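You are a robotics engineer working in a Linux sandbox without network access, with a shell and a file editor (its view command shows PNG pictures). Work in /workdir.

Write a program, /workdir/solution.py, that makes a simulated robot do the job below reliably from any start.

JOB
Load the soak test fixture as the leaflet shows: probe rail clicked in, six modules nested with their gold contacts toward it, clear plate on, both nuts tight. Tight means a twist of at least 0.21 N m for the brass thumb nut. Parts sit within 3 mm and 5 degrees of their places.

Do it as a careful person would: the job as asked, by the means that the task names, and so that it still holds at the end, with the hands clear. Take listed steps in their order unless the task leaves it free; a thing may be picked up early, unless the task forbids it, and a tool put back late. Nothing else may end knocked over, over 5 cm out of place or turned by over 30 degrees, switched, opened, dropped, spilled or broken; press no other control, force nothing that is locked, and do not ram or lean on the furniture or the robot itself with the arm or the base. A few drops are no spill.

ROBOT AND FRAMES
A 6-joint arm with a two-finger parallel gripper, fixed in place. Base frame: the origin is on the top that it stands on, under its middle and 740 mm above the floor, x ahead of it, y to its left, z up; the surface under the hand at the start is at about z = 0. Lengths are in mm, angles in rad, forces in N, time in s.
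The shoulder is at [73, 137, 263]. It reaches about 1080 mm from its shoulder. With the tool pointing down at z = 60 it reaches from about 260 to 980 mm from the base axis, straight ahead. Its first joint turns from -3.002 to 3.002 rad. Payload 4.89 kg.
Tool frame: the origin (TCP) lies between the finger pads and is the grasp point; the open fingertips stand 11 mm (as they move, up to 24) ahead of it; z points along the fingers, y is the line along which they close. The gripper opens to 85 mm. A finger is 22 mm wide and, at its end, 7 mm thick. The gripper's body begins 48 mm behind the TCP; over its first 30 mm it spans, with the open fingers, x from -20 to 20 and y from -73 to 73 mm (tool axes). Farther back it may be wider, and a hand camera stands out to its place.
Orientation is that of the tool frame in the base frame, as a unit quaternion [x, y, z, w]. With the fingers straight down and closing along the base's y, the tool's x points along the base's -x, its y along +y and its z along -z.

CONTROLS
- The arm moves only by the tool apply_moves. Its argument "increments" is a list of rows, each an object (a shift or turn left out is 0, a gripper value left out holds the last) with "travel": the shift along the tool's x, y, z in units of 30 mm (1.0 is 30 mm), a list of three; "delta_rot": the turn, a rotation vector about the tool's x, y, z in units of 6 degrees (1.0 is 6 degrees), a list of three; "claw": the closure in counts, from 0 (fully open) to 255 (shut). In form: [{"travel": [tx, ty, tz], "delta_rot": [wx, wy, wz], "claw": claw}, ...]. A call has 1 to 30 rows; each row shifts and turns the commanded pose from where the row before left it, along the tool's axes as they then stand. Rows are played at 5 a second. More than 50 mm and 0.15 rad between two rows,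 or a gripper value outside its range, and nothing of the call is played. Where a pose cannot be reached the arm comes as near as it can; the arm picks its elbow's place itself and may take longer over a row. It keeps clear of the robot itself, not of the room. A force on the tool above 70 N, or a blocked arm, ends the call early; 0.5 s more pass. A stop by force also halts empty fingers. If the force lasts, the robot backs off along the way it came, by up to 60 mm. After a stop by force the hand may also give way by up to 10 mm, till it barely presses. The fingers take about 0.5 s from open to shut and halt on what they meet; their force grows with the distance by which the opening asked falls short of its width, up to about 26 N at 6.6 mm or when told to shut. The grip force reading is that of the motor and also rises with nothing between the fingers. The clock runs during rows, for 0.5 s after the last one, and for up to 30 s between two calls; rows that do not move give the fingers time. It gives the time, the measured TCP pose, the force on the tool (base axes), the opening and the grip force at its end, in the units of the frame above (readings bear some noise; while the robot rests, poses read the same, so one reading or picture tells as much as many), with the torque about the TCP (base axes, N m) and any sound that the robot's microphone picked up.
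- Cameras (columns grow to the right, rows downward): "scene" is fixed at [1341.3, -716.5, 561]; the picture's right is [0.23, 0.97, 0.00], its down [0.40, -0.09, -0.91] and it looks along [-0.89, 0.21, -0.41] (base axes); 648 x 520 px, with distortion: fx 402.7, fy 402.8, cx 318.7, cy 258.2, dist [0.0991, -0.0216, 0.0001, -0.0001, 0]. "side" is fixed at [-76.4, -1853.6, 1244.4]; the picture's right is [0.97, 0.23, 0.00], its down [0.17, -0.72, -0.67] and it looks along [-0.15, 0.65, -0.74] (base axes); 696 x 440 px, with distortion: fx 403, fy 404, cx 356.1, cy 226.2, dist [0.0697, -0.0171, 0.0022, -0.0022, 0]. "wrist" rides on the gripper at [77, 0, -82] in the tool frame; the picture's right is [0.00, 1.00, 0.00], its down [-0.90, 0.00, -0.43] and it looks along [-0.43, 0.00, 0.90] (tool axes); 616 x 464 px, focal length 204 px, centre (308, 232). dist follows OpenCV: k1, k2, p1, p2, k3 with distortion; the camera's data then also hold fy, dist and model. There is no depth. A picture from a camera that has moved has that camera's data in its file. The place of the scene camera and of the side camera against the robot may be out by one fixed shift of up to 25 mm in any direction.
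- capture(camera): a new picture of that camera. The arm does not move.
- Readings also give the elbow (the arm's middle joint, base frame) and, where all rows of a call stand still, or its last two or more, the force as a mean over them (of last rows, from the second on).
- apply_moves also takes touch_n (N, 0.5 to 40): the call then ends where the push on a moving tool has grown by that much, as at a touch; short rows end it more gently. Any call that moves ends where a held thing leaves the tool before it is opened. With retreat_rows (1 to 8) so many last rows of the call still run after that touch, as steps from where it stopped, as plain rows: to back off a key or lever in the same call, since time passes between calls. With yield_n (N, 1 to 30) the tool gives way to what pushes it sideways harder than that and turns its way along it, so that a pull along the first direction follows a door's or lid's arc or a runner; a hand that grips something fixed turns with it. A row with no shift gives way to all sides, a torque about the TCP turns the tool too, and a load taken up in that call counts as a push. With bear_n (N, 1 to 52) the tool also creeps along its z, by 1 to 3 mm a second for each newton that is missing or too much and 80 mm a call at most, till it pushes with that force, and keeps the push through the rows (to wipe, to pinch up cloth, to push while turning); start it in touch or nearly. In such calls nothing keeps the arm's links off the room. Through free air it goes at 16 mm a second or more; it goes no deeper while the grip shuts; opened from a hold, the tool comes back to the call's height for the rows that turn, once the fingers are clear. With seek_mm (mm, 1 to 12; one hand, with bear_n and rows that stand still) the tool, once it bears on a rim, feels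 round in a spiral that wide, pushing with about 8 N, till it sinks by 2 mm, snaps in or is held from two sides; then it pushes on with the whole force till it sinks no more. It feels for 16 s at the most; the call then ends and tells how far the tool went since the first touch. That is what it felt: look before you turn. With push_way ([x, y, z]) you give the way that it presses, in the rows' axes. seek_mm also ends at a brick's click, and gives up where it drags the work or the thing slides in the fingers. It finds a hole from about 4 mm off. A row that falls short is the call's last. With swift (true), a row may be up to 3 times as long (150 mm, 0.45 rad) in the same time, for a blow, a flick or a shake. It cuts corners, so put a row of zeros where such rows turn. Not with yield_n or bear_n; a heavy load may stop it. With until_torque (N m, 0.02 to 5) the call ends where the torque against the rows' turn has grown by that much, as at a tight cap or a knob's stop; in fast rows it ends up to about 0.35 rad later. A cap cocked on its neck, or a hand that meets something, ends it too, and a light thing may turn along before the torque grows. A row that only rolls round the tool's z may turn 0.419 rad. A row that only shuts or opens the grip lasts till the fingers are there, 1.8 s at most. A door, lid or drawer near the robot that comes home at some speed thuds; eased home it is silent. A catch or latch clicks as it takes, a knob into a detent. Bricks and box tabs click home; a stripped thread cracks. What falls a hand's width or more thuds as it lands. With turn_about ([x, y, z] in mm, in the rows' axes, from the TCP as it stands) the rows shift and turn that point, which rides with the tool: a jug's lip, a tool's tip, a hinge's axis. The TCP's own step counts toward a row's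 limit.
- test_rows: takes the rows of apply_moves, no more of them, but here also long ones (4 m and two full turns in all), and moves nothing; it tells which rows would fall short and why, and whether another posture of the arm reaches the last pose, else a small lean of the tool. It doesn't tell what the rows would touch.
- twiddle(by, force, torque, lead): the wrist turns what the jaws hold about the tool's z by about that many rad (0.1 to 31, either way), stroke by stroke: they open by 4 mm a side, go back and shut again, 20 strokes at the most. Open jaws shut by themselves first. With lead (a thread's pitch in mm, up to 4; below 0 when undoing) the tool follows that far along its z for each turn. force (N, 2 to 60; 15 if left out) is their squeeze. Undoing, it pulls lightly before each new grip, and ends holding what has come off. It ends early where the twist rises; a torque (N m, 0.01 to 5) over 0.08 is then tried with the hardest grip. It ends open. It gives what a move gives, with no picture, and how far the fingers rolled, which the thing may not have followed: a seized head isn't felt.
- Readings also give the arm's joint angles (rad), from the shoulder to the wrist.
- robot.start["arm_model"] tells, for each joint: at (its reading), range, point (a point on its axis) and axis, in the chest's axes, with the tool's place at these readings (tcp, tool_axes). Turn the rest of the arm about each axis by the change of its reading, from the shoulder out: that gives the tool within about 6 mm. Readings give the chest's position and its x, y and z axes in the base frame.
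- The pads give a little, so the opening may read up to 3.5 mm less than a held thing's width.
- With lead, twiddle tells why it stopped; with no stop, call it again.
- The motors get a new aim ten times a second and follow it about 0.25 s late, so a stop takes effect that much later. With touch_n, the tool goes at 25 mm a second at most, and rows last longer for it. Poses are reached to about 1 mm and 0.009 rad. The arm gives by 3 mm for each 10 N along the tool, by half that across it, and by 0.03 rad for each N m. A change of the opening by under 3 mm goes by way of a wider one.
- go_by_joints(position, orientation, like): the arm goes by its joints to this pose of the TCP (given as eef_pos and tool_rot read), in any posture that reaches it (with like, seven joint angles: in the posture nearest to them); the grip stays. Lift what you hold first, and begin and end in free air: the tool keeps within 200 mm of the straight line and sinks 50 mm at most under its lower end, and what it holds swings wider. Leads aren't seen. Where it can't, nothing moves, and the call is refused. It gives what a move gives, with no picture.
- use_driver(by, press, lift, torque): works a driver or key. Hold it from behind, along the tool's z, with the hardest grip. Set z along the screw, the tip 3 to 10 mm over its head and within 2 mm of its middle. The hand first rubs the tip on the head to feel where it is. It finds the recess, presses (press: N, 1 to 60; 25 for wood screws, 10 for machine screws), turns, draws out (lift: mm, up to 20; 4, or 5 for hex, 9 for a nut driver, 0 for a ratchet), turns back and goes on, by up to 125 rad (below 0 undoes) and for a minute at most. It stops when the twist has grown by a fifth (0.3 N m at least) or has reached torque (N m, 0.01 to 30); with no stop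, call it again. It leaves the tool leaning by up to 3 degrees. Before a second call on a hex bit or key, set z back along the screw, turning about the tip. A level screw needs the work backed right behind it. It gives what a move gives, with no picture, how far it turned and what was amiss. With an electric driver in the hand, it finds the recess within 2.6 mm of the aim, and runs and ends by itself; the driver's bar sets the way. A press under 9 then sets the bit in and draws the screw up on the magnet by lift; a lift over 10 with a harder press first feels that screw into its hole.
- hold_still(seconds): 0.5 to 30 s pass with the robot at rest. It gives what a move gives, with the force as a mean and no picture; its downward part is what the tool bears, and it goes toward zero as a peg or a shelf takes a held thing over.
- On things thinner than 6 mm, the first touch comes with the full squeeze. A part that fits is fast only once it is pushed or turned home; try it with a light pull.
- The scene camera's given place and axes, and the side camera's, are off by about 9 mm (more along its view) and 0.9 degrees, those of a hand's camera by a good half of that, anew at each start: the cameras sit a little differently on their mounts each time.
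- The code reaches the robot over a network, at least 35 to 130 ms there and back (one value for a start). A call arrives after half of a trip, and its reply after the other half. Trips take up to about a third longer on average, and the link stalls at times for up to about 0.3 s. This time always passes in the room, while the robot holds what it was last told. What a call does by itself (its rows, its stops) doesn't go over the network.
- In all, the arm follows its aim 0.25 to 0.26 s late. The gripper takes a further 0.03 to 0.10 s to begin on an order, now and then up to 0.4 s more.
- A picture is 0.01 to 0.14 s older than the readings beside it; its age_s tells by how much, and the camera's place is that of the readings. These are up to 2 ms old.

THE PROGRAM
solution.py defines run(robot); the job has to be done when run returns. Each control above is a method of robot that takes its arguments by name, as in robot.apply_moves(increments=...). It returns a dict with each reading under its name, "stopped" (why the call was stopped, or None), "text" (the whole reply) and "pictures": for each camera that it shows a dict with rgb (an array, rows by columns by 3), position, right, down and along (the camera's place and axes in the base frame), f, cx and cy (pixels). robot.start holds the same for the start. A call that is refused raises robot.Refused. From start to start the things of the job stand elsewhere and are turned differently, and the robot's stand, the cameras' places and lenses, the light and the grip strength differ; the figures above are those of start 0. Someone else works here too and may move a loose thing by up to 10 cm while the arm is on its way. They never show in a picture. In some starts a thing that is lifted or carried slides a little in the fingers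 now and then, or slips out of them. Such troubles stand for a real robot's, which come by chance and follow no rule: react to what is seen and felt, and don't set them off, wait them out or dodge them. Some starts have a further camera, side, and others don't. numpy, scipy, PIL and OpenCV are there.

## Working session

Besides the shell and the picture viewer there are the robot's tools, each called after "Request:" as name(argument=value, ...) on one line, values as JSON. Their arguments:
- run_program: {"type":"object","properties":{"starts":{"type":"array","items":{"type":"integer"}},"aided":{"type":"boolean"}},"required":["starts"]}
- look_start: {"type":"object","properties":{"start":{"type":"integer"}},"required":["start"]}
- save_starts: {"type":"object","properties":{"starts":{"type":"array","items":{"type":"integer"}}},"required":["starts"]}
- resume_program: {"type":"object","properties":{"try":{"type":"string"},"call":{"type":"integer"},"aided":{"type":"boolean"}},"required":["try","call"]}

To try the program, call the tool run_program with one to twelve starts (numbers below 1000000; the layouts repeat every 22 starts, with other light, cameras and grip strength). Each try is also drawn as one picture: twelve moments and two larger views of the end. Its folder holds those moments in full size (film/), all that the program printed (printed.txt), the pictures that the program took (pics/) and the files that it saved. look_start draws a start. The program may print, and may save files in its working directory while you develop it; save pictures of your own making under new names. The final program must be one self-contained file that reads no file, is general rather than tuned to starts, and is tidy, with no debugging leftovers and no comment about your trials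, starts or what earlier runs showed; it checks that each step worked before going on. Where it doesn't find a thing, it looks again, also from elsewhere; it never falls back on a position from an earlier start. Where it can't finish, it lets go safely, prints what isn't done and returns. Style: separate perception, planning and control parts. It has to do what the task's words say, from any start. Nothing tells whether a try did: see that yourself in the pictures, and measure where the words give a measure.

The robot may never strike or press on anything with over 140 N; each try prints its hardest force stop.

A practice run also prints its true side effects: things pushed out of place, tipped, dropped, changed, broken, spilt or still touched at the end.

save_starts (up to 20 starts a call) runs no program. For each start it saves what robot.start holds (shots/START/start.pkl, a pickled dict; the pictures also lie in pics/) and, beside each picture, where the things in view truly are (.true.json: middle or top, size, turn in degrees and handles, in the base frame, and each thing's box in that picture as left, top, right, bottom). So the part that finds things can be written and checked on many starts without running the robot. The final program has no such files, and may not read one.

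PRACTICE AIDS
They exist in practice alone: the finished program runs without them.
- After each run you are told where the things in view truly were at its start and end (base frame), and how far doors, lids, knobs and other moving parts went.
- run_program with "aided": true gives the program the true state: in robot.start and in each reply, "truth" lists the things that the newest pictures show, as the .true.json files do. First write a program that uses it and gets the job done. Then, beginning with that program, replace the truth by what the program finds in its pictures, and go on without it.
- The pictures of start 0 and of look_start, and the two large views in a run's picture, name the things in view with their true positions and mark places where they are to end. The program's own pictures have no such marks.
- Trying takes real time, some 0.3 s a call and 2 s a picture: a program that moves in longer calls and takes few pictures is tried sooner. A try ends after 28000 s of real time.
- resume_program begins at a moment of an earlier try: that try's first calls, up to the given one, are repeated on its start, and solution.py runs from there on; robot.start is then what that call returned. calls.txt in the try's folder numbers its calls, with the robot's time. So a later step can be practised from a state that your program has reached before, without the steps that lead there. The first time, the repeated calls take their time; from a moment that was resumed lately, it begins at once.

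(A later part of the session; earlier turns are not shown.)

```bash
cd /workdir && cat src/q_job.py
```

```text
# =====================================================================================
# Control: the job
# =====================================================================================

SURVEY_HEIGHT = 460.0
VIEWING_DISTANCES = {"module": 180.0, "nut": 180.0, "rail": 250.0, "plate": 280.0}
NAMES = {"rail": "probe rail", "module": "module", "plate": "clear plate", "nut": "thumb nut"}
SEATING_TORQUE = 0.15

# The torque that a nut is wrung with comes down stroke by stroke, in case the pads slip on it before that.
TIGHT_TORQUES = (0.4,) * 7 + (0.36, 0.33, 0.3, 0.28, 0.26, 0.24, 0.23, 0.22) + (0.21,) * 4


class Unfinished(Exception):
    """The job cannot be taken any further."""


class Job:
    def __init__(self, robot):
        self.arm, self.mount = Arm(robot), Mount()
        self.scene = self.planner = None
        self.load = self.held = self.taken_from = None
        self.fixture_views = []

    # ---- getting about

    def router(self):
        return self.planner.router(self.arm.opening, self.load and self.load.kind, self.held)

    def leave(self):
        """Gets the hand into free air."""
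        for _ in range(2):
            way = self.router().way_out(self.arm.tool, backward=self.load is None)
            way = way[1:] if way else [shifted(self.arm.tool, UP * 40)]
            if np.linalg.norm(way[-1][:3, 3] - self.arm.tool[:3, 3]) < 4 or self.arm.creep(way, force=14):
                return
        raise Setback("the hand caught on something")

    def route(self, router, onward):
        """A way through free air to the first of these poses from which the arm can go on through the rest, or None."""
        ways = router.transits(self.arm.tool, onward[0], self.scene.fixture[:3, 3])
        return next((way for way in itertools.islice(ways, 3) if self.arm.can_follow(way + onward[1:])), None)

    def travel(self, onward):
        """Goes to the first of these poses if there is a route; tells whether it got there."""
        way = self.route(self.router(), onward)
        return way is not None and self.arm.follow(way)

    # ---- looking

    def look(self):
        view = View(self.arm.picture(), self.arm.tool[:3, 3], self.arm.opening, self.mount)
        view.hide(self.arm.kinematics.upper_arm(self.arm.joints))
        view.hide(ROBOT_STAND if self.scene is None else self.scene.screens())
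        return view

    def look_at(self, place, distance, count=2):
        """Views of a place from several sides."""
        self.leave()
        if self.arm.opening < FULLY_OPEN - 3:
            self.arm.open(FULLY_OPEN)
        views = []
        for _ in range(count):
            options = (tool for tool in self.router().viewpoints(self.arm.tool, place, distance)
                       if all(abs(wrap(tool_yaw(tool) - tool_yaw(view.tool))) > 1.3
                              or flat_distance((tool @ CAMERA_ON_TOOL)[:3, 3], view.camera[:3, 3]) > 0.5 * distance
                              for view in views))
            if any(self.travel([tool]) for tool in itertools.islice(options, 15)):
                views.append(self.look())
        return views

    def look_round(self):
        """Finds the fixture from high above, and gives the views taken."""
        arm, views = self.arm, []
        start = arm.tool[:3, 3] * [1, 1, 0]
        for rise, swing in ((0, 0), (60, 0.4), (60, -0.4), (100, 0.8), (100, -0.8)):
            arm.follow([shifted(arm.tool, UP * (SURVEY_HEIGHT + rise - arm.tool[2, 3]))])
            place = rotation(UP * swing) @ start + UP * (SURVEY_HEIGHT + rise)
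            for turn in np.radians([-135, -45, 45, 135]):
                tool = tool_pose(place, arm.kinematics.azimuth(place) - 0.25 + turn)
                if arm.can_follow([tool]) and arm.follow([tool]):
                    views.append(self.look())
            fixture = find_fixture(views[-8:], self.mount) if views else None
            if fixture is not None:
                return fixture, views
        raise Unfinished("the fixture was not found")

    def survey(self):
        """Finds the fixture and what stands round it, and measures how the camera sits on the hand."""
        fixture, views = self.look_round()
        self.scene = scene = Scene(fixture, views)
        self.planner = Planner(self.arm.kinematics, scene)
        for view in views:
            view.hide(scene.screens())
        for distance, reaches in ((330, (4, 2.5, 1.5)), (210, (3, 2, 1.5, 1.5))):
            self.fixture_views = self.look_at(scene.fixture[:3, 3], distance, 4)
            views += self.fixture_views
            scene.fixture = calibrate(scene.fixture, views, self.mount, reaches)
        for x in (-310, 310):
            views += self.look_at(transform(scene.fixture, (x, 0, 0)), 340)
        scene.tray = find_tray(views, scene.fixture, scene.bench)
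        scene.search(views)
        self.sweep(330, lambda: not any(map(scene.missing, PLACES)))

    def sweep(self, distance, found):
        """Looks over the bench patch by patch, outward from the hand, till `found` tells that it is enough."""
        scene = self.scene
        lines = [np.linspace(low, high, 2 * round((high - low) / distance) + 1)[1::2] for low, high in scene.bench.T]
        patches = list(transform(scene.fixture, box_corners(*lines, [0])))
        while patches and not found():
            patches.sort(key=lambda patch: flat_distance(patch, self.arm.tool[:3, 3]))
            patch = patches.pop(0)
            views = self.look_at(patch, distance)
            if views:
                scene.update(views, patch, 0.7 * distance)

    def find(self, kind):
        """The loose parts of a kind. If none is known it looks for one: standing at first, then lying anyhow."""
        scene = self.scene
        for distance in (330, 240, 280):
            if kind in scene.fallen and not scene.of_kind(kind):
                self.search_fixture(kind)
            self.sweep(distance, lambda: scene.of_kind(kind))
            if scene.of_kind(kind):
                return scene.of_kind(kind)
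            scene.fallen.add(kind)
        doubtful = [part for part in scene.loose if part.kind == kind]
        if not doubtful:
            raise Unfinished(f"no {kind} was found")
        return doubtful

    def inspect(self, part):
        """Measures a loose part and its neighbours from near; tells whether it is still there."""
        distance = VIEWING_DISTANCES[part.kind]
        views = self.look_at(part.place, distance, 2 if part.stands else 4)
        if not part.seen_best_in(views):
            views += self.look_at(part.place, 1.4 * distance, 4)
        if views:
            self.scene.update(views, part.place, 0.75 * distance)
        return part in self.scene.loose

    def find_fallen(self, part):
        """Looks for a part that has left the fingers; the hand may have gone on a little since it fell."""
        self.scene.fallen.add(part.kind)
        place = self.arm.tool[:3, 3] * [1, 1, 0]
        place += (part.place - place) * [1, 1, 0] * 70 / max(70, flat_distance(part.place, place))
        views = self.look_at(place, 230, 3)
        if views:
            self.scene.update(views, place, 150)
        self.search_fixture(part.kind)

    def search_fixture(self, kind):
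        """Looks for a missing part on the fixture, from where the fixture was last seen in good order."""
        views = []
        for earlier in self.fixture_views:
            if self.scene.missing(kind) and self.travel([earlier.tool]):
                self.arm.settle(earlier.tool, 0.5)
                views.append(self.look())
                views[-1].compare(earlier, 25)
        if views:
            self.scene.search(views, self.scene.fixture[:3, 3], 200)

    # ---- handling

    def choose(self, kind):
        """The next transfer toward getting a part of this kind into its place."""
        planner = self.planner
        part = planner.next_part(self.find(kind))
        if not self.inspect(part):
            raise Setback(f"the {kind} is not where it was")
        for transfer in planner.transfers(part):
            if self.route(planner.router(transfer.opening), transfer.way_in):
                return transfer
        part.tried_grasps.append(None)
        planner.berth /= 2
        raise Setback(f"there is no way to take the {kind}")

    def pick(self, transfer):
        arm, part, grasp, way = self.arm, transfer.part, transfer.grasp, transfer.way_in
        part.tried_grasps.append(grasp)
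        arm.open(transfer.opening)
        if not self.travel(way):
            raise Setback(f"the {part.kind} is out of reach")
        arm.settle(way[0], 1.5)
        if part.stands and has_moved(part, self.look()):
            raise Setback(f"the {part.kind} has been moved")
        if not arm.creep(way[1:], force=6, step=4):
            raise Setback(f"the fingers met something near the {part.kind}")
        arm.settle(way[-1], 0.8)
        if not arm.grip(grasp.width, 0.6 * grasp.spare + 4 * (not transfer.final)):
            arm.open(transfer.opening)
            raise Setback(f"the fingers missed the {part.kind}")
        self.scene.loose.remove(part)
        self.load, self.held, self.taken_from = part, grasp.held(arm.tool, part.frame), part.frame
        self.leave()

    def measure_load(self):
        self.held = held_pose(self.load.kind, self.held, self.look())

    def carry_over(self, goal):
        """Brings the load above a goal, and measures how it then lies in the fingers."""
        way = self.router().way_out(shifted(goal @ inverse(self.held), UP * HOVER_HEIGHTS[self.load.kind]))
        if way is None or not self.travel(way[::-1]) or not self.arm.creep(way[-2::-1]):
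            raise Setback(f"there is no way for the {self.load.kind}")
        self.measure_load()

    def release(self):
        self.load = self.held = None
        self.arm.open(self.arm.opening + RELEASE_GAP)

    def set_down(self, goal):
        """Leaves the load on the bench."""
        self.carry_over(goal)
        self.arm.creep([shifted(goal @ inverse(self.held), UP * 8)], force=5, step=3)
        self.arm.push(-UP * 12, force=3)
        self.scene.loose.append(left_at(self.load.kind, goal))
        self.release()

    def seat(self, goal):
        """Lowers the load into its place; tells whether it went home."""
        arm, kind = self.arm, self.load.kind
        tool = goal @ inverse(self.held)
        hovering, poised = shifted(tool, UP * HOVER_HEIGHTS[kind]), shifted(tool, UP * (ENTRY_HEIGHTS[kind] + 4))
        if not arm.can_follow([hovering, tool]) or self.planner.router(arm.opening).clearance(tool) < -1.5:
            return False
        arm.creep([hovering, poised], force=5, step=3)
        arm.settle(poised, 0.5, span=np.abs(SHAPES[kind].hull).max())
        arm.heard = ""
        arm.push(-UP * (ENTRY_HEIGHTS[kind] + 10), force=6)
        if arm.tool[2, 3] - tool[2, 3] > 3:
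            arm.feel_in(6 if kind == "nut" else 12)
        if arm.tool[2, 3] - tool[2, 3] > (3 if kind == "nut" else 6):
            return False
        if kind == "rail":
            for force in (12, 20, 30):
                if "snap" not in arm.heard:
                    arm.push(-UP * 15, force, step=1)
            return "snap" in arm.heard
        return True

    def tighten(self, goal):
        """Spins the nut in the fingers down its stud and wrings it; tells whether three strokes met a tight twist."""
        arm, part = self.arm, self.load
        self.load = self.held = None
        self.scene.fitted.append(part)
        part.frame = shifted(goal, -UP * NUT_RUN)
        lowest_grip = part.frame[:3, 3] + UP * (4 + fingertip_reach(NUT_WIDTH))
        to_go, travel_per_rad = NUT_RUN, NUT_PITCH / (2 * np.pi)
        for _ in range(12):
            to_go -= travel_per_rad * arm.spin(min(to_go / travel_per_rad, 15), NUT_PITCH)
            arm.make_room_for_stroke()
            grip = tool_pose(lowest_grip + UP * to_go, tool_yaw(arm.tool))
            if to_go < 0.2:
                break
            arm.close_in(grip)
        seated = any(arm.wring(grip, SEATING_TORQUE) for _ in range(20))
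        strokes = (arm.wring(grip, torque) for torque in TIGHT_TORQUES)
        return seated and all(any(strokes) for _ in range(3))

    def insert(self, goal):
        """Puts the load in its place in the fixture, and gives the part."""
        part = self.load
        self.carry_over(goal)
        for _ in range(3):
            if self.seat(goal):
                break
            height = (self.arm.tool @ self.held)[2, 3] - goal[2, 3]
            self.arm.creep([shifted(self.arm.tool, UP * (HOVER_HEIGHTS[part.kind] - height))], force=25)
            self.measure_load()
        else:
            if part.kind == "rail" and "rail" in self.scene.fallen:
                # It looks the same upside down, but then it does not click.
                self.held = self.held @ RAIL_OVERTURNED
            raise Setback(f"the {part.kind} did not go into its place")
        if part.kind == "nut":
            if not self.tighten(goal):
                raise Unfinished("a nut did not get tight")
        else:
            self.release()
            self.scene.fitted.append(part)
            part.frame = goal
        return part

    def confirm(self, part):
        """Checks in pictures that a part sits in its place."""
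        views = self.look_at(self.scene.fixture[:3, 3] + UP * 25, 215, 4)
        further_looks = (self.look_at(part.place, stretch * VIEWING_DISTANCES[part.kind], 3) for stretch in (1, 1.2))
        if any(is_in_place(part, look) for look in itertools.chain([views], further_looks)):
            self.fixture_views = views
            return
        if part.kind in ("rail", "nut"):
            raise Unfinished(f"the {part.kind} does not sit in its place")
        self.scene.fitted.remove(part)
        self.scene.loose.append(part)
        self.scene.fallen.add(part.kind)
        raise Setback(f"the {part.kind} does not sit in its place")

    def recover(self):
        """Ends a failed attempt with an empty hand in free air."""
        for _ in range(3):
            try:
                if self.load is not None and self.arm.held_width is None:
                    part, self.load, self.held = self.load, None, None
                    self.find_fallen(part)
                self.leave()
                if self.load is not None:
                    self.load.frame = self.arm.tool @ self.held
                    goal = self.planner.parking(self.load, self.held, self.arm.held_width, self.arm.tool)
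                    self.set_down(self.taken_from if goal is None else goal)
                    self.leave()
                return
            except Setback:
                pass
        raise Unfinished("the hand could not be freed")

    def install(self, kind):
        """Gets one part of this kind into the fixture, trying again after each setback."""
        touched, self.planner.berth = [], 1.0
        for _ in range(24):
            try:
                while touched:
                    self.inspect(touched.pop())
                transfer = self.choose(kind)
                touched.append(transfer.part)
                self.pick(transfer)
                touched.clear()
                if transfer.final:
                    self.confirm(self.insert(transfer.goal))
                    return
                self.set_down(transfer.goal)
            except Setback as setback:
                print(f"Trying again: {setback}.")
                self.recover()
        raise Unfinished(f"the {kind} could not be put in")

    def stand_clear(self):
        """Lets go of what the hand holds and lifts it clear of the work."""
        with contextlib.suppress(Setback, Unfinished, self.arm.robot.Refused):
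            if self.scene is not None:
                self.recover()
                self.look_at(self.scene.fixture[:3, 3], 330, 1)


def run(robot):
    job = Job(robot)
    steps = [(kind, NAMES[kind] + f" {number + 1}" * (len(places) > 1))
             for kind, places in PLACES.items() for number in range(len(places))]
    try:
        job.survey()
        while steps:
            job.install(steps[0][0])
            print(f"Done: {steps.pop(0)[1]}.")
    except (Unfinished, Setback, robot.Refused) as reason:
        print(f"Stopped: {reason}. Not done: {', '.join(name for _, name in steps)}.")
    job.stand_clear()
```

```bash
cd /workdir && cat src/a_geometry.py src/b_shapes.py
```

```text
"""Loads the soak test fixture: probe rail, six modules, clear plate and two thumb nuts.

Everything is found with the hand camera. The file has four parts: geometry, perception,
planning and control."""

import contextlib
import functools
import itertools
import math

import cv2
import numpy as np
from numpy.lib.stride_tricks import sliding_window_view
from scipy import fft, ndimage
from scipy.spatial import ConvexHull

# =====================================================================================
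# Geometry (mm and rad; poses are 4 x 4 matrices)
# =====================================================================================

UP = np.array([0.0, 0.0, 1.0])
FINGERS_DOWN = np.diag([-1.0, 1.0, -1.0])
ALL_ROUND = np.arange(12) * np.pi / 6


def rotation(vector):
    """The matrix of a rotation vector."""
    x, y, z = (float(value) for value in vector)
    angle = max(math.hypot(x, y, z), 1e-12)
    x, y, z, c, s = x / angle, y / angle, z / angle, math.cos(angle), math.sin(angle)
    t = 1 - c
    return np.array([[c + x * x * t, x * y * t - z * s, x * z * t + y * s],
                     [x * y * t + z * s, c + y * y * t, y * z * t - x * s],
                     [x * z * t - y * s, y * z * t + x * s, c + z * z * t]])


def rotation_vector(matrix):
    axis = np.array([matrix[2, 1] - matrix[1, 2], matrix[0, 2] - matrix[2, 0], matrix[1, 0] - matrix[0, 1]]) / 2
    sine, cosine = math.hypot(*axis), (matrix[0, 0] + matrix[1, 1] + matrix[2, 2] - 1) / 2
    if cosine < -0.99:
        return cv2.Rodrigues(np.ascontiguousarray(matrix[:3, :3]))[0].ravel()
    return axis * math.atan2(sine, cosine) / max(sine, 1e-12)


def quaternion_matrix(quaternion):
    axis, w = np.array(quaternion[:3], float), quaternion[3]
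    size = np.linalg.norm(axis)
    return rotation(axis * 2 * np.arctan2(size, w) / max(size, 1e-12))


def nearest_rotation(matrix):
    u, _, v = np.linalg.svd(np.asarray(matrix, float))
    return u @ v


def pose(place=(0, 0, 0), yaw=0.0, axes=None):
    result = np.eye(4)
    result[:3, :3] = rotation(UP * yaw) @ (np.eye(3) if axes is None else axes)
    result[:3, 3] = place
    return result


def tool_pose(place, yaw, pitch=0.0, roll=0.0):
    """Fingers down, then pitched about the line along which they close and rolled across it."""
    return pose(place, yaw, rotation([roll, 0, 0]) @ rotation([0, pitch, 0]) @ FINGERS_DOWN)


def shifted(frame, offset):
    result = frame.copy()
    result[:3, 3] += offset
    return result


def transform(frame, points):
    return np.asarray(points, float) @ frame[:3, :3].T + frame[:3, 3]


def inverse(frame):
    return pose(-frame[:3, :3].T @ frame[:3, 3], axes=frame[:3, :3].T)


def yaw_of(frame):
    """The turn about the vertical that is left when the frame's tilt is taken out."""
    return np.arctan2(frame[1, 0] - frame[0, 1], frame[0, 0] + frame[1, 1])


def tilt_of(frame):
    return np.arccos(np.clip(frame[2, 2], -1, 1))


def wrap(angle, period=2 * np.pi):
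    return (angle + period / 2) % period - period / 2


def heading(angle):
    return np.array([np.cos(angle), np.sin(angle), 0.0])


def flat_distance(a, b):
    return float(np.hypot(a[0] - b[0], a[1] - b[1]))


def box_corners(x, y, z):
    return np.array([(a, b, c) for a in x for b in y for c in z], float)


def plane_grid(frame, half_sizes, cell):
    """A grid of points in a frame's x-y plane, with rows along its x."""
    x, y = np.meshgrid(*(np.arange(-half, half + cell / 2, cell) for half in half_sizes))
    return transform(frame, np.dstack([x, y, 0 * x]))


def turn_down(direction):
    """The least rotation that makes a direction point down."""
    direction = np.array(direction) / np.linalg.norm(direction)
    axis = np.cross(direction, -UP) + [1e-9, 0, 0]
    return rotation(axis / np.linalg.norm(axis) * np.arccos(-direction[2]))


def rod_corners(start, end, radius):
    ring = np.array([radius * heading(angle) for angle in ALL_ROUND]) @ turn_down(end - start)
    return np.r_[start + ring, end + ring]


def all_attitudes(step):
    """Rotations spread evenly over all that there are, about a step apart."""
    count = int(4 * np.pi / step ** 2)
    heights, turns = 1 - (2 * np.arange(count) + 1) / count, np.arange(count) * np.pi * (3 - np.sqrt(5))
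    tilts = [turn_down(np.sqrt(1 - z * z) * heading(turn) + z * UP) for z, turn in zip(heights, turns)]
    return np.array([rotation(UP * yaw) @ tilt for tilt in tilts for yaw in np.arange(0, 2 * np.pi, step)])


# =====================================================================================
# The things of the job, as solids with their foot at z = 0
# =====================================================================================

TONES = {"steel": 0.42, "fin": 0.5, "label": 0.95, "print": 0.62, "black": 0.1, "screw": 0.7, "gold": 0.55,
         "white": 0.9, "hole": 0.15, "red": 0.3, "glass": 0.5, "rim": 0.8, "foam": 0.4, "deck": 0.2, "clutter": 0.4,
         "tray": 0.5, "background": 0.45}


class Shape:
    """Flat faces, grouped into patches that each show one colour in a picture."""

    def __init__(self):
        self.faces, self.normals, self.patch_of, self.patches = [], [], [], [("background", 0)]

    def face(self, corners, normal, patch):
        if patch not in self.patches:
            self.patches.append(patch)
        self.faces.append(np.array(corners, float))
        self.normals.append(np.array(normal, float))
        self.patch_of.append(self.patches.index(patch))

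    def prism(self, material, profile, axis, low, high, shaded=True):
        """A counter-clockwise convex profile, drawn out along one axis."""
        def lift(points, height):
            return np.roll(np.c_[np.reshape(points, (-1, 2)), np.full(len(points), height)], axis + 1, axis=1)

        def add(corners, normal):
            self.face(corners, normal, (material, tuple(np.round(normal, 1)) if shaded else 0))

        profile = np.array(profile, float)
        add(lift(profile, high), np.eye(3)[axis])
        if high > low:
            add(lift(profile, low), -np.eye(3)[axis])
            for a, b in zip(profile, np.roll(profile, -1, axis=0)):
                outward = lift([[b[1] - a[1], a[0] - b[0]]], 0)[0] / np.linalg.norm(b - a)
                add(np.r_[lift([a, b], low), lift([b, a], high)], outward)

    def box(self, material, x, y, z, shaded=True):
        (x0, x1), (y0, y1) = sorted(x), sorted(y)
        self.prism(material, [(x0, y0), (x1, y0), (x1, y1), (x0, y1)], 2, *z, shaded)

    def cylinder(self, material, centre, radius, axis, low, high, sides=12):
        angles = np.arange(sides) * 2 * np.pi / sides
        radius *= np.sqrt(2 * np.pi / sides / np.sin(2 * np.pi / sides))
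        self.prism(material, np.c_[np.cos(angles), np.sin(angles)] * radius + centre, axis, low, high, False)

    def finish(self, spacing):
        """Closes the shape, and marks points at this spacing along the edges of its faces."""
        self.corners = np.concatenate(self.faces)
        self.starts = np.cumsum([0] + [len(face) for face in self.faces])
        self.normals, self.patch_of = np.array(self.normals), np.array(self.patch_of)
        self.hull = self.corners[ConvexHull(self.corners).vertices]
        self.middle = (self.corners.min(0) + self.corners.max(0)) / 2
        self.materials = np.array([material for material, _ in self.patches])
        self.tones = np.array([TONES[material] for material in self.materials], np.float32)
        marks = []
        for number, face in enumerate(self.faces):
            for a, b in zip(face, np.roll(face, -1, axis=0)):
                count = max(1, round(np.linalg.norm(b - a) / spacing))
                marks += [np.r_[a + (b - a) * (k + 0.5) / count, (b - a) / np.linalg.norm(b - a), face.mean(0), number]
                          for k in range(count)]
        marks = np.array(marks)
        self.marks, self.tangents, self.inward = marks[:, :3], marks[:, 3:6], marks[:, 6:9]
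        self.face_of = marks[:, 9].astype(int)
        return self


def module_shape():
    """The gold contacts are at -y, the top label and the black connector at +y."""
    shape = Shape()
    shape.prism("steel", [(-19.8, 0), (15, 0), (15, 23.6), (-14, 23.6), (-19.8, 14)], 0, -12.3, 12.3)
    shape.box("steel", (-12.3, 12.3), (15, 19.8), (0, 14))
    shape.box("black", (-8.3, 8.3), (15, 19.6), (14, 21.8), False)
    shape.box("label", (-5.6, 5.6), (6.4, 14.9), (23.8, 23.8), False)
    shape.box("print", (-4, 4), (8.1, 13.2), (23.9, 23.9), False)
    shape.box("print", (-5.8, 5.8), (19.8, 20), (3.6, 12.4), False)
    shape.cylinder("gold", (10.6, 0), 3.3, 1, -20.2, -19.8, 8)
    for side in (-1, 1):
        shape.box("fin", (6 * side, 10 * side), (-12.3, 11.4), (23.6, 28))
        shape.box("print", (12.3 * side, 12.5 * side), (-3.6, 17), (7.5, 19.2), False)
        shape.cylinder("screw", (-11.6, 16), 3.8, 0, *sorted((12.3 * side, 15.3 * side)), 8)
    return shape.finish(1.5)


def rail_shape():
    shape = Shape()
    shape.box("white", (-99, 99), (-12, 12), (0, 26))
    for side in (-1, 1):
        shape.cylinder("hole", (88 * side, 0), 3.3, 2, -0.1, 26.1)
    for x in NEST_COLUMNS:
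        shape.cylinder("clutter", (12, x), 6, 1, -20, 20, 6)
    return shape.finish(3)


def plate_shape():
    shape = Shape()
    shape.box("glass", (-130, 130), (-56, 56), (6, 6), False)
    shape.box("red", (-39, 39), (-8, 8), (14, 38))
    for side in (-1, 1):
        shape.box("rim", (-130.4, 130.4), (54.8 * side, 56.4 * side), (6, 14), False)
        shape.box("rim", (128.8 * side, 130.4 * side), (-56.4, 56.4), (6, 14), False)
        shape.cylinder("hole", (POST_X * side, 0), 4.7, 2, 6.1, 14)
        for x in NEST_COLUMNS:
            shape.cylinder("foam", (x, NEST_Y * side), 11, 2, 6.1, 6.1, 16)
    return shape.finish(4)


def nut_shape():
    """A knurled disc on a short hub."""
    shape = Shape()
    shape.cylinder("gold", (0, 0), 8, 2, 0, 3, 16)
    shape.cylinder("screw", (0, 0), 14, 2, 3.1, 13.9, 20)
    for z in (3, 13.9):
        shape.cylinder("gold", (0, 0), 14, 2, z, z + 0.1, 20)
    shape.cylinder("hole", (0, 0), 4.5, 2, -0.1, 14.1)
    return shape.finish(1.5)


def hub_shape():
    shape = Shape()
    shape.cylinder("gold", (0, 0), 8, 2, 0, 3, 16)
    return shape.finish(1.5)


def fixture_shape():
    """The name label is on the +y side."""
    shape = Shape()
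    shape.box("deck", (-140, 140), (-78, 78), (0, DECK_Z))
    shape.box("clutter", (-52, 52), (78, 78.2), (1, 13), False)
    for k in range(6):
        shape.box("gold", (8 * k - 22, 8 * k - 18), (-4, 4), (14.3, 14.3), False)
    for side in (-1, 1):
        shape.box("clutter", (-80, 80), (17 * side, 70 * side), (DECK_Z, 25), False)
        shape.cylinder("clutter", (88 * side, 0), 4, 2, DECK_Z, 28, 6)
        shape.cylinder("clutter", (POST_X * side, 0), 9, 2, DECK_Z, STUD_TOP, 6)
        for y in (-66, 66):
            shape.cylinder("screw", (128 * side, y), 5, 2, DECK_Z, 17.8)
    return shape.finish(4)


def tray_shape():
    shape = Shape()
    shape.box("tray", (-110, 110), (-80, 80), (0, 9), False)
    return shape.finish(6)


def leaflet_shape():
    """The printed face rises from its foot at y = 0 toward -y."""
    shape = Shape()
    shape.prism("white", [(-LEAFLET_DEPTH, 0), (0, 0), (-LEAFLET_DEPTH, LEAFLET_HEIGHT)], 0,
                -LEAFLET_WIDTH / 2, LEAFLET_WIDTH / 2)
    return shape.finish(8)


NEST_COLUMNS, NEST_Y, NEST_FLOOR = (-60.0, 0.0, 60.0), 42.5, 16.0
DECK_Z, POST_X, POST_SHOULDER, STUD_TOP = 14.0, 116.0, 50.0, 68.0
LEAFLET_WIDTH, LEAFLET_DEPTH, LEAFLET_HEIGHT = 420.0, 193.0, 265.0
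PLATE_Z, PLATE_TOP = 44.0, 58.0
NUT_WIDTH, NUT_PITCH, NUT_RUN = 28.0, 1.25, 7.0
TRAY_FLOOR, BENCH_SIZE = 4.0, np.array([1200.0, 800.0])
FULLY_OPEN, FINGER_HALF_WIDTH, PAD_CENTRE = 85.0, 11.0, np.array([0.0, 0.0, 17.0])
SHAPES = {"module": module_shape(), "rail": rail_shape(), "plate": plate_shape(), "nut": nut_shape(),
          "hub": hub_shape(), "fixture": fixture_shape(), "tray": tray_shape(), "leaflet": leaflet_shape()}

# The places in the fixture's frame, in the leaflet's order, each as the poses that a part may have there.
# A nut's place is where it meets the top of its stud.
PLACES = {
    "rail": [[pose(UP * DECK_Z, yaw) for yaw in (0, np.pi)]],
    "module": [[pose((x, side * NEST_Y, NEST_FLOOR), np.pi * (side < 0))] for side in (-1, 1) for x in NEST_COLUMNS],
    "plate": [[pose(UP * PLATE_Z, yaw) for yaw in (0, np.pi)]],
    "nut": [[pose((x, 0, PLATE_TOP + NUT_RUN), yaw) for yaw in ALL_ROUND] for x in (-POST_X, POST_X)],
}

# The same things as a few boxes each, for keeping clear of them. The fingers take a part by its first box.
BOXES = {
    "module": [((-12, 12), (-20, 20), (0, 28)), ((-16, 16), (-16, -7.5), (12, 20))],
    "rail": [((-99, 99), (-12, 12), (0, 26))] + [((x - 5, x + 5), (-20.5, 20.5), (7, 18)) for x in NEST_COLUMNS],
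    "plate": [((-39, 39), (-8, 8), (14, 38)), ((-130, 130), (-56, 56), (0, 14))],
    "nut": [((-13, 13), (-13, 13), (0, 14))],
    "tray": [((-110, 110), (-80, 80), (0, TRAY_FLOOR))]
            + [((-112, 112), (74 * side, 82 * side), (0, 10)) for side in (-1, 1)]
            + [((104 * side, 112 * side), (-82, 82), (0, 10)) for side in (-1, 1)],
    "fixture": [((-140, 140), (-78, 78), (0, DECK_Z + 1)), ((-92, 92), (-4, 4), (DECK_Z, 27))]
               + [((-80, 80), (20 * side, 70 * side), (DECK_Z, 24.5)) for side in (-1, 1)]
               + [((107 * side, 125 * side), (-9, 9), (DECK_Z, POST_SHOULDER)) for side in (-1, 1)]
               + [((112 * side, 120 * side), (-4, 4), (POST_SHOULDER, STUD_TOP)) for side in (-1, 1)],
    "robot": [((-117, 152), (-214, 137), (60, 102)), ((-20, 140), (-80, 80), (100, 330)),
              ((-125, -65), (-198, -138), (100, 1000))],
}
ROBOT_STAND = [box_corners(*box) for box in BOXES["robot"]]
LEAFLET_UPPER_PART = SHAPES["leaflet"].hull * [1, 0.82, 0.82] + [0, -0.18 * LEAFLET_DEPTH, 0.18 * LEAFLET_HEIGHT]
GRIP_SIZES = {"module": (24, 39.5, 28), "rail": (198, 24, 26), "plate": (78, 16, 24), "nut": (28, 28, 12.5)}


def body_points(kind):
    """Points all through the boxes of a part."""
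    return np.concatenate([box_corners(*(np.linspace(low, high, int((high - low) / 12) + 2) for low, high in box))
                           for box in BOXES[kind]])


def lying(kind, underside):
    """A part's pose, with its middle over the origin, where this direction of its own points down."""
    frame = pose(axes=turn_down(underside))
    middle, hull = transform(frame, SHAPES[kind].middle), transform(frame, SHAPES[kind].hull)
    return shifted(frame, -np.r_[middle[:2], hull[:, 2].min()])


def rests(kind, *ranks):
    return [(rank, lying(kind, underside)) for rank, undersides in enumerate(ranks) for underside in undersides]


# The ways in which a part can be left on the bench, ranked from the handiest: upright; askew, so that it
# rocks upright; on an end or a side; upside down.
RESTS = {"module": rests("module", [-UP], [(0, 0.6, -1), (0, -0.6, -1), (0.4, 0, -1), (-0.4, 0, -1)],
                         [(0, 1, 0), (1, 0.15, 0), (-1, 0.15, 0)], [UP]),
         "rail": rests("rail", [-UP], [], [(1, 0, 0), (-1, 0, 0)], [UP]),
         "plate": rests("plate", [-UP]),
         "nut": rests("nut", [-UP], [0.5 * heading(yaw) - UP for yaw in ALL_ROUND], map(heading, ALL_ROUND), [UP])}
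RAIL_OVERTURNED, NUT_OVERTURNED = lying("rail", UP), shifted(lying("nut", UP), 3 * UP)
```

```bash
cd /workdir && cat src/c_vision.py
```

```text
# =====================================================================================
# Perception: pictures, and fitting a shape to them
# =====================================================================================

CAMERA_ON_TOOL = pose((77, 0, -82), axes=nearest_rotation([[0, -0.903, -0.43], [1, 0, 0], [0, -0.43, 0.903]]))


def fingertip_reach(opening):
    """How far the fingertips stand ahead of the TCP."""
    return float(np.interp(opening, [16, 28, 44, 60, 85], [24.2, 23.7, 22.0, 18.9, 10.9]))


def smooth(image, sigma):
    return cv2.GaussianBlur(image, (0, 0), sigma, borderType=cv2.BORDER_REPLICATE) if sigma > 0 else image


def ramp(value, low, high):
    return np.clip((value - low) / (high - low), 0, 1).astype(np.float32)


class Mount:
    """Where the hand camera truly sits on the tool."""

    def __init__(self):
        self.frame = CAMERA_ON_TOOL


class View:
    """One picture of the hand camera, with the tool's pose and the colour classes of its pixels."""

    def __init__(self, picture, place, opening, mount):
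        rgb = np.asarray(picture["rgb"])
        self.focal, self.centre = picture["f"], np.array([picture["cx"], picture["cy"]]) - 0.5
        axes = nearest_rotation(np.transpose([picture["right"], picture["down"], picture["along"]]))
        self.tool = pose(place, axes=axes @ CAMERA_ON_TOOL[:3, :3].T)
        self.mount, self.earlier = mount, None
        self.rgb = rgb.astype(np.float32)
        self.size = np.array(rgb.shape[1::-1])
        self.clear = 1 - self.hand_mask(opening)
        self.grey = self.rgb.mean(axis=2)
        red, green, blue = np.moveaxis(smooth(self.rgb, 0.7), 2, 0)
        hand = np.s_[-15:, self.size[0] // 4:-self.size[0] // 4]
        tints = [(a - b) / ((red + green + blue) / 3 + floor)
                 for a, b, floor in ((blue, red, 60), (red, green, 60), (green, blue, 60), (red, green, 15))]
        cool, rosy, warm, ruddy = [tint - np.median(tint[hand]) for tint in tints]
        blueness = cool / np.clip(np.percentile(cool[self.clear > 0], 85), 0.11, 0.25)
        self.maps = {"bench": ramp(blueness, 0.25, 0.6), "gold": ramp(warm, 0.12, 0.22), "red": ramp(ruddy, 0.35, 0.5)}
        self.maps["tray"] = ramp(rosy, 0.08, 0.17) * ramp(-warm, -0.08, -0.02) * (1 - self.maps["red"])
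        self.maps["plain"] = 1 - np.clip(sum(self.maps.values()), 0, 1)
        blue_parts = self.grey[self.maps["bench"] > 0.9]
        level = np.median(blue_parts if blue_parts.size > 500 else self.grey)
        self.maps["white"] = self.maps["plain"] * ramp(self.grey / level, 1.05, 1.35)
        self.maps["solid"] = 1 - np.clip(self.maps["bench"] + self.maps["tray"], 0, 1)

    @property
    def camera(self):
        return self.tool @ self.mount.frame

    def pixels(self, in_camera):
        return in_camera[..., :2] / np.maximum(in_camera[..., 2:], 1.0) * self.focal + self.centre

    def project(self, points):
        return self.pixels(transform(inverse(self.camera), points))

    def hand_mask(self, opening):
        mask = np.zeros(self.size[::-1], np.uint8)
        inner, tip = opening / 2 - 0.5, fingertip_reach(opening) + 1
        solids = [box_corners((-8, 20), (-40, 40), (-51, -70))]
        for side in (-1, 1):
            finger = box_corners((-12, 12), (side * inner, side * (inner + 11)), (tip, -60))
            solids.append(np.r_[finger, box_corners([20], [side * 73], (-45, -70))])
        for solid in solids:
            outline = self.pixels(transform(inverse(self.mount.frame), solid))
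            cv2.fillConvexPoly(mask, cv2.convexHull(np.round(outline).astype(np.int32)), 1)
        return mask.astype(np.float32)

    def hide(self, solids):
        """Marks the pixels that these convex solids cover as not clear."""
        mask = np.zeros(self.size[::-1], np.uint8)
        for solid in solids:
            points = transform(inverse(self.camera), solid)
            front, back = points[points[:, 2] >= 10], points[points[:, 2] < 10]
            cuts = [a + (b - a) * (a[2] - 10) / (a[2] - b[2]) for a in front for b in back]
            if len(front):
                outline = np.round(self.pixels(np.vstack([front] + cuts))).astype(np.int32)
                cv2.fillConvexPoly(mask, cv2.convexHull(outline), 1)
        self.clear = self.clear * (1 - cv2.dilate(mask, np.ones((9, 9), np.uint8)))

    def sample(self, image, points):
        """The image's values at a grid of points in the room; 0 outside the picture."""
        at = self.project(points).astype(np.float32)
        return cv2.remap(image, at[..., 0], at[..., 1], cv2.INTER_LINEAR)

    def shows(self, points):
        """The share of these points that lie in the clear part of the picture."""
        ahead = transform(inverse(self.camera), points)[:, 2] > 20
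        return float(np.mean(self.sample(self.clear, points[None])[0] * ahead))

    def borders(self, points):
        """The borders seen on a grid of points, as complex numbers that turn twice as fast as a border's normal."""
        down, along = np.gradient(np.log(smooth(self.sample(self.rgb, points), 0.7) + 15), axis=(0, 1))
        field = np.mean((along + 1j * down) ** 2, axis=2)
        field *= ramp(np.sqrt(np.abs(field)), 0.012, 0.05) / (np.abs(field) + 1e-12) * self.sample(self.clear, points)
        if self.earlier is not None:
            field *= 1 - np.clip((field * self.earlier.borders(points).conj()).real / (np.abs(field) ** 2 + 1e-3), 0, 1)
        return field

    def compare(self, earlier, height):
        """Leaves out the borders that an earlier view from the same place shows too, and maps the new ones."""
        self.earlier, camera = earlier, self.camera
        pixels = np.dstack(np.meshgrid(*map(np.arange, self.size)))
        rays = np.dstack([(pixels - self.centre) / self.focal, np.ones(self.size[::-1])]) @ camera[:3, :3].T
        points = camera[:3, 3] + rays * (height - camera[2, 3]) / np.minimum(rays[..., 2:], -0.05)
        self.maps["new"] = np.abs(self.borders(points)).astype(np.float32)

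    def window(self, shape, relative, margin):
        """The part of the picture that holds a shape, as (corner, size), or None."""
        points = transform(relative, shape.hull)
        if points[:, 2].min() < 15:
            return None
        outline = self.pixels(points)
        low = np.maximum(np.floor(outline.min(0) - margin), 0).astype(int)
        high = np.minimum(np.ceil(outline.max(0) + margin), self.size).astype(int)
        return (low, high - low) if (high - low).min() > 2 * margin else None

    def render(self, shape, relative, window, scale):
        """Patch numbers and inverse depths of a shape that stands at `relative` in the camera's frame."""
        corner, size = window
        points = transform(relative, shape.corners)
        normals = shape.normals @ relative[:3, :3].T
        offsets = np.sum(normals * points[shape.starts[:-1]], axis=1)
        outline = (self.pixels(points) - corner + 0.5) * scale - 0.5
        rays = [(((np.arange(size[i] * scale) + 0.5) / scale - 0.5 + corner[i] - self.centre[i]) / self.focal)
                .astype(np.float32) for i in (0, 1)]
        patches = np.zeros(size[::-1] * scale, np.uint8)
        nearness = np.zeros(size[::-1] * scale, np.float32)
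        for i in np.flatnonzero(offsets < -1):
            polygon = outline[shape.starts[i]:shape.starts[i + 1]]
            x0, y0 = np.maximum(polygon.min(0), 0).astype(int)
            x1, y1 = np.minimum(polygon.max(0) + 1, size * scale).astype(int)
            if x1 <= x0 or y1 <= y0:
                continue
            xs, ys = np.arange(x0, x1, dtype=np.float32), np.arange(y0, y1, dtype=np.float32)[:, None]
            edges = (np.roll(polygon, -1, axis=0) - polygon).astype(np.float32)
            sense = np.sign(np.sum(polygon[:, 0] * edges[:, 1] - polygon[:, 1] * edges[:, 0]))
            a, b, c = (normals[i] / offsets[i]).astype(np.float32)
            near = a * rays[0][x0:x1] + (b * rays[1][y0:y1, None] + c)
            shown = near > nearness[y0:y1, x0:x1]
            for (px, py), (ex, ey) in zip(polygon.tolist(), (edges * sense).tolist()):
                shown &= ex * (ys - py) >= ey * (xs - px)
            patches[y0:y1, x0:x1][shown] = shape.patch_of[i]
            np.copyto(nearness[y0:y1, x0:x1], near, where=shown)
        return patches, nearness


def crop(image, window):
    (x, y), (width, height) = window
    return image[y:y + height, x:x + width]


def shrink(image, window):
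    return cv2.resize(image, tuple(int(n) for n in window[1]), interpolation=cv2.INTER_AREA)


def find_edges(shape, relative, view, reach):
    """Where the picture shows the borders of a shape's materials, looked for within `reach` pixels.

    Gives the shape's points, the pixels found, the borders' normals in the picture and weights."""
    window, scale = view.window(shape, relative, 4), 2
    if window is None:
        return np.zeros((0, 3)), np.zeros((0, 2)), np.zeros((0, 2)), np.zeros(0)
    patches, nearness = view.render(shape, relative, window, scale)
    points = transform(relative, shape.marks)
    at = view.pixels(points)
    along = view.pixels(points + shape.tangents @ relative[:3, :3].T) - at
    along /= np.linalg.norm(along, axis=1, keepdims=True) + 1e-9
    across = along[:, ::-1] * [1, -1]
    across *= np.sign(np.sum(across * (at - view.pixels(transform(relative, shape.inward))), axis=1))[:, None]

    def beside(image, offset):
        spot = np.floor((at + across * offset - window[0] + 0.5) * scale).astype(int)
        x, y = np.clip(spot, 0, window[1] * scale - 1).T
        return image[y, x]

    own, other = shape.patch_of[shape.face_of], beside(patches, 0.8)
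    facing = np.sum((shape.normals @ relative[:3, :3].T)[shape.face_of] * points, axis=1) < 0
    usable = facing & (beside(patches, -0.6) == own) & (beside(patches, -1.8) == own) & (beside(patches, 1.8) == other)
    usable &= (shape.materials[own] != shape.materials[other]) & (beside(nearness, 0.8) * (points[:, 2] - 1.5) < 1)
    usable &= (shape.materials[own] != "clutter") & (shape.materials[other] != "clutter")
    usable &= np.all((at > 3) & (at < view.size - 4), axis=1)
    for offset in (-reach - 1.5, reach + 1.5):
        x, y = np.clip(at + offset * across, 0, view.size - 1).astype(int).T
        usable &= view.clear[y, x] > 0
    if not usable.any():
        return np.zeros((0, 3)), np.zeros((0, 2)), np.zeros((0, 2)), np.zeros(0)
    at, along, across = at[usable], along[usable], across[usable]
    contrast = (shape.tones[other] - shape.tones[own])[usable, None]

    offsets = np.arange(-reach - 1.5, reach + 1.51, 0.25)
    line = (at[:, None] + offsets[:, None] * across[:, None]).astype(np.float32)
    profile = sum(cv2.remap(view.rgb, line + (k * along[:, None]).astype(np.float32), None, cv2.INTER_CUBIC)
                  for k in (-0.8, 0, 0.8)) / 3
    change, offsets = profile[:, 6:] - profile[:, :-6], offsets[3:-3]
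    strength = np.linalg.norm(change, axis=2) * ((np.abs(contrast) < 0.18) | (change.sum(axis=2) * contrast > 0))
    peaks = strength * (strength >= ndimage.maximum_filter1d(strength, 5, axis=1)) * (np.abs(offsets) <= reach)
    best = np.argmax(np.sqrt(peaks) * np.exp(-0.5 * (offsets / reach) ** 2), axis=1)
    height = peaks[np.arange(len(best)), best]
    crest = np.maximum(strength - 0.7 * height[:, None], 0) * (np.abs(offsets - offsets[best, None]) <= 1.0)
    found = at + across * ((crest @ offsets) / (crest.sum(axis=1) + 1e-9))[:, None]
    return shape.marks[usable], found, across, ramp(height, 6, 25)


def edge_support(shape, frame, views):
    """The share of a shape's borders that the pictures show where they should be."""
    hits = []
    for view in views:
        marks, found, across, trust = find_edges(shape, inverse(view.camera) @ frame, view, 3)
        hits += list(trust * (np.abs(np.sum((view.project(transform(frame, marks)) - found) * across, axis=1)) < 0.9))
    return sum(hits) / (len(hits) + 10)


def slide(images, kernel):
    """The sum under a kernel at every place where it lies wholly on the images."""
    size = [fft.next_fast_len(n, True) for n in images.shape[-2:]]
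    sums = fft.irfft2(fft.rfft2(images, size) * np.conj(fft.rfft2(kernel.astype(np.float32), size)), size)
    return sums[..., :images.shape[-2] - kernel.shape[0] + 1, :images.shape[-1] - kernel.shape[1] + 1]


def correlate(image, template, weight, floor):
    """Weighted normalised correlation at every shift; contrast below `floor` counts for little."""
    weight = weight / (weight.sum() + 1e-6)
    template = template - np.sum(weight * template)
    image = image - image.mean()
    (mean, square), product = slide(np.stack([image, image * image]), weight), slide(image, weight * template)
    return product / np.sqrt((np.maximum(square - mean ** 2, 0) + floor ** 2) * np.sum(weight * template ** 2) + 1e-9)


def likeness(shape, frame, view, shifts):
    """How much a picture looks like the shape, for a grid of shifts in the room; None if it isn't in view."""
    relative, middle = inverse(view.camera) @ frame, transform(frame, shape.middle)
    window = view.window(shape, relative, 4)
    if window is None or crop(view.clear, window).mean() < 0.9:
        return None
    patches, _ = view.render(shape, relative, window, 2)
    cover = smooth(shrink((patches > 0).astype(np.float32), window), 0.7)
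    tones = smooth(shrink(shape.tones[patches], window), 0.7)
    moves = view.project(middle + shifts) - view.project(middle)
    slack = int(np.abs(moves).max()) + 1
    size, centre = (window[1] + 2 * slack).tolist(), (window[0] + (window[1] - 1) / 2).tolist()
    pattern = correlate(cv2.getRectSubPix(view.grey, size, centre), tones, ramp(cover, 0.6, 1), 4)
    outline = correlate(cv2.getRectSubPix(view.maps["solid"], size, centre), cover, np.ones_like(cover), 0.1)
    both = ((pattern + outline) / 2).astype(np.float32)
    return cv2.remap(both, (moves + slack).astype(np.float32), None, cv2.INTER_LINEAR)


def best_shift(shape, frame, views, reach):
    """The likeness over all views, and the pose, at the best level shift within reach."""
    steps = np.arange(-reach, reach + 0.5)
    shifts = np.dstack([*np.meshgrid(steps, steps), np.zeros((len(steps),) * 2)])
    maps = [image for image in (likeness(shape, frame, view, shifts) for view in views) if image is not None]
    if not maps:
        return 0.0, frame
    mean = np.mean(maps, axis=0)
    spot = np.unravel_index(np.argmax(mean), mean.shape)
    return float(mean[spot]), shifted(frame, shifts[spot])


def border_templates(shape, attitudes, distance, half, cell):
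    """The borders that a shape shows from this distance along z in each attitude, as flattened square grids."""
    normals = shape.normals[shape.face_of]
    outer = np.max(shape.hull @ normals.T, axis=0) < np.sum(shape.marks * normals, axis=1) + 5
    at, along, outward = (attitudes.astype(np.float32) @ vectors[outer].T.astype(np.float32)
                          for vectors in (shape.marks - shape.middle, shape.tangents, normals))
    x, y = np.moveaxis(np.round(at[:, :2] / (1 + at[:, 2:] / distance) / cell).astype(int) + half, 1, 0)
    along = along[:, 0] + 1j * along[:, 1]
    templates = np.zeros((len(attitudes), (2 * half + 1) ** 2), np.complex64)
    np.add.at(templates, (np.arange(len(attitudes))[:, None], y * (2 * half + 1) + x),
              -along * along / (np.abs(along) + 1e-6) * (outward[:, 2] < -0.1))
    templates /= np.maximum(np.abs(templates), 1)
    return templates / np.linalg.norm(templates, axis=1, keepdims=True)


def likely_attitudes(shape, place, views, count):
    """The poses of a small shape near a place, in any attitude, whose borders are most like those in the pictures."""
    half, cell, attitudes = 15, 2, all_attitudes(0.3)
    shifts, scores = box_corners(*[np.arange(-18, 19, cell)] * 3), 0
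    for view in views:
        ray = place - view.camera[:3, 3]
        axes = turn_down(-ray).T
        field = ndimage.gaussian_filter(view.borders(plane_grid(pose(place, axes=axes), (62, 62), 1)), 1.2)
        windows = sliding_window_view(field[::cell, ::cell].astype(np.complex64), (2 * half + 1,) * 2)
        templates = border_templates(shape, axes.T @ attitudes, np.linalg.norm(ray), half, cell)
        matches = templates.view(np.float32) @ windows.reshape(len(windows) ** 2, -1).view(np.float32).T
        x, y = (np.round(shifts @ axes[:, :2] / cell).astype(int) + len(windows) // 2).T
        scores = scores + matches[:, y * len(windows) + x]
    return [pose(place + shifts[np.argmax(scores[i])] - attitudes[i] @ shape.middle, axes=attitudes[i])
            for i in np.argsort(-scores.max(axis=1))[:count]]


def adjust(shape, views, relative_pose, spreads, reaches):
    """The values, about zero and with these spreads, for which relative_pose(values, view) fits all views."""
    spreads = np.asarray(spreads, float)
    free = np.flatnonzero(spreads)

    def values_of(scaled):
        values = np.zeros(len(spreads))
        values[free] = scaled * spreads[free]
        return values

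    def misses(scaled):
        return np.concatenate([np.sum((view.pixels(transform(relative_pose(values_of(scaled), view), marks)) - found)
                                      * across, axis=1) for view, (marks, found, across, _) in zip(views, edges)])

    scaled = np.zeros(len(free))
    for reach in reaches:
        edges = [find_edges(shape, relative_pose(values_of(scaled), view), view, reach) for view in views]
        trust = np.concatenate([edge[3] for edge in edges])
        miss = misses(scaled)
        slopes = np.array([misses(scaled + step) - miss for step in np.eye(len(free)) * 1e-4]).T / 1e-4
        step = np.zeros(len(free))
        for tolerance in reach * np.array([1, 0.7, 0.5, 0.35, 0.3, 0.25, 0.25, 0.25]):
            weight = trust / (tolerance ** 2 + (miss + slopes @ step) ** 2) / 8
            step = -np.linalg.solve(slopes.T * weight @ slopes + np.eye(len(free)), slopes.T @ (weight * miss) + scaled)
        scaled = scaled + step
    return values_of(scaled)


def nudged(frame, values, pivot):
    """The frame shifted by values[:3] and turned by values[3:] about a pivot."""
    turn = rotation(values[3:6])
    return pose(pivot - turn @ pivot + values[:3], axes=turn) @ frame


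RESTING = (20, 20, 0, 0, 0, 0.3)
ANYHOW = (20, 20, 8, 0.3, 0.3, 0.3)
FROM_AFAR = (6, 4, 2.5, 1.5, 1.5)
FROM_NEAR = (2.5, 1.5, 1.5)


def fit_pose(shape, frame, views, spreads=RESTING, reaches=FROM_AFAR, pivot=None):
    """A thing's pose, refined from a rough one."""
    pivot = transform(frame, shape.middle) if pivot is None else pivot
    return nudged(frame, adjust(shape, views, lambda values, view: inverse(view.camera) @ nudged(frame, values, pivot),
                                spreads, reaches), pivot)


def calibrate(fixture, views, mount, reaches):
    """Refines the camera's mount in place and gives the fixture's pose, from views all round it."""
    def mounted(values):
        return CAMERA_ON_TOOL @ nudged(error, values[6:], np.zeros(3))

    def relative_pose(values, view):
        return inverse(view.tool @ mounted(values)) @ nudged(fixture, values, fixture[:3, 3])

    error = inverse(CAMERA_ON_TOOL) @ mount.frame
    values = adjust(SHAPES["fixture"], views, relative_pose, RESTING + (5, 5, 8, 0.02, 0.02, 0.02), reaches)
    mount.frame = mounted(values)
    return nudged(fixture, values, fixture[:3, 3])
```

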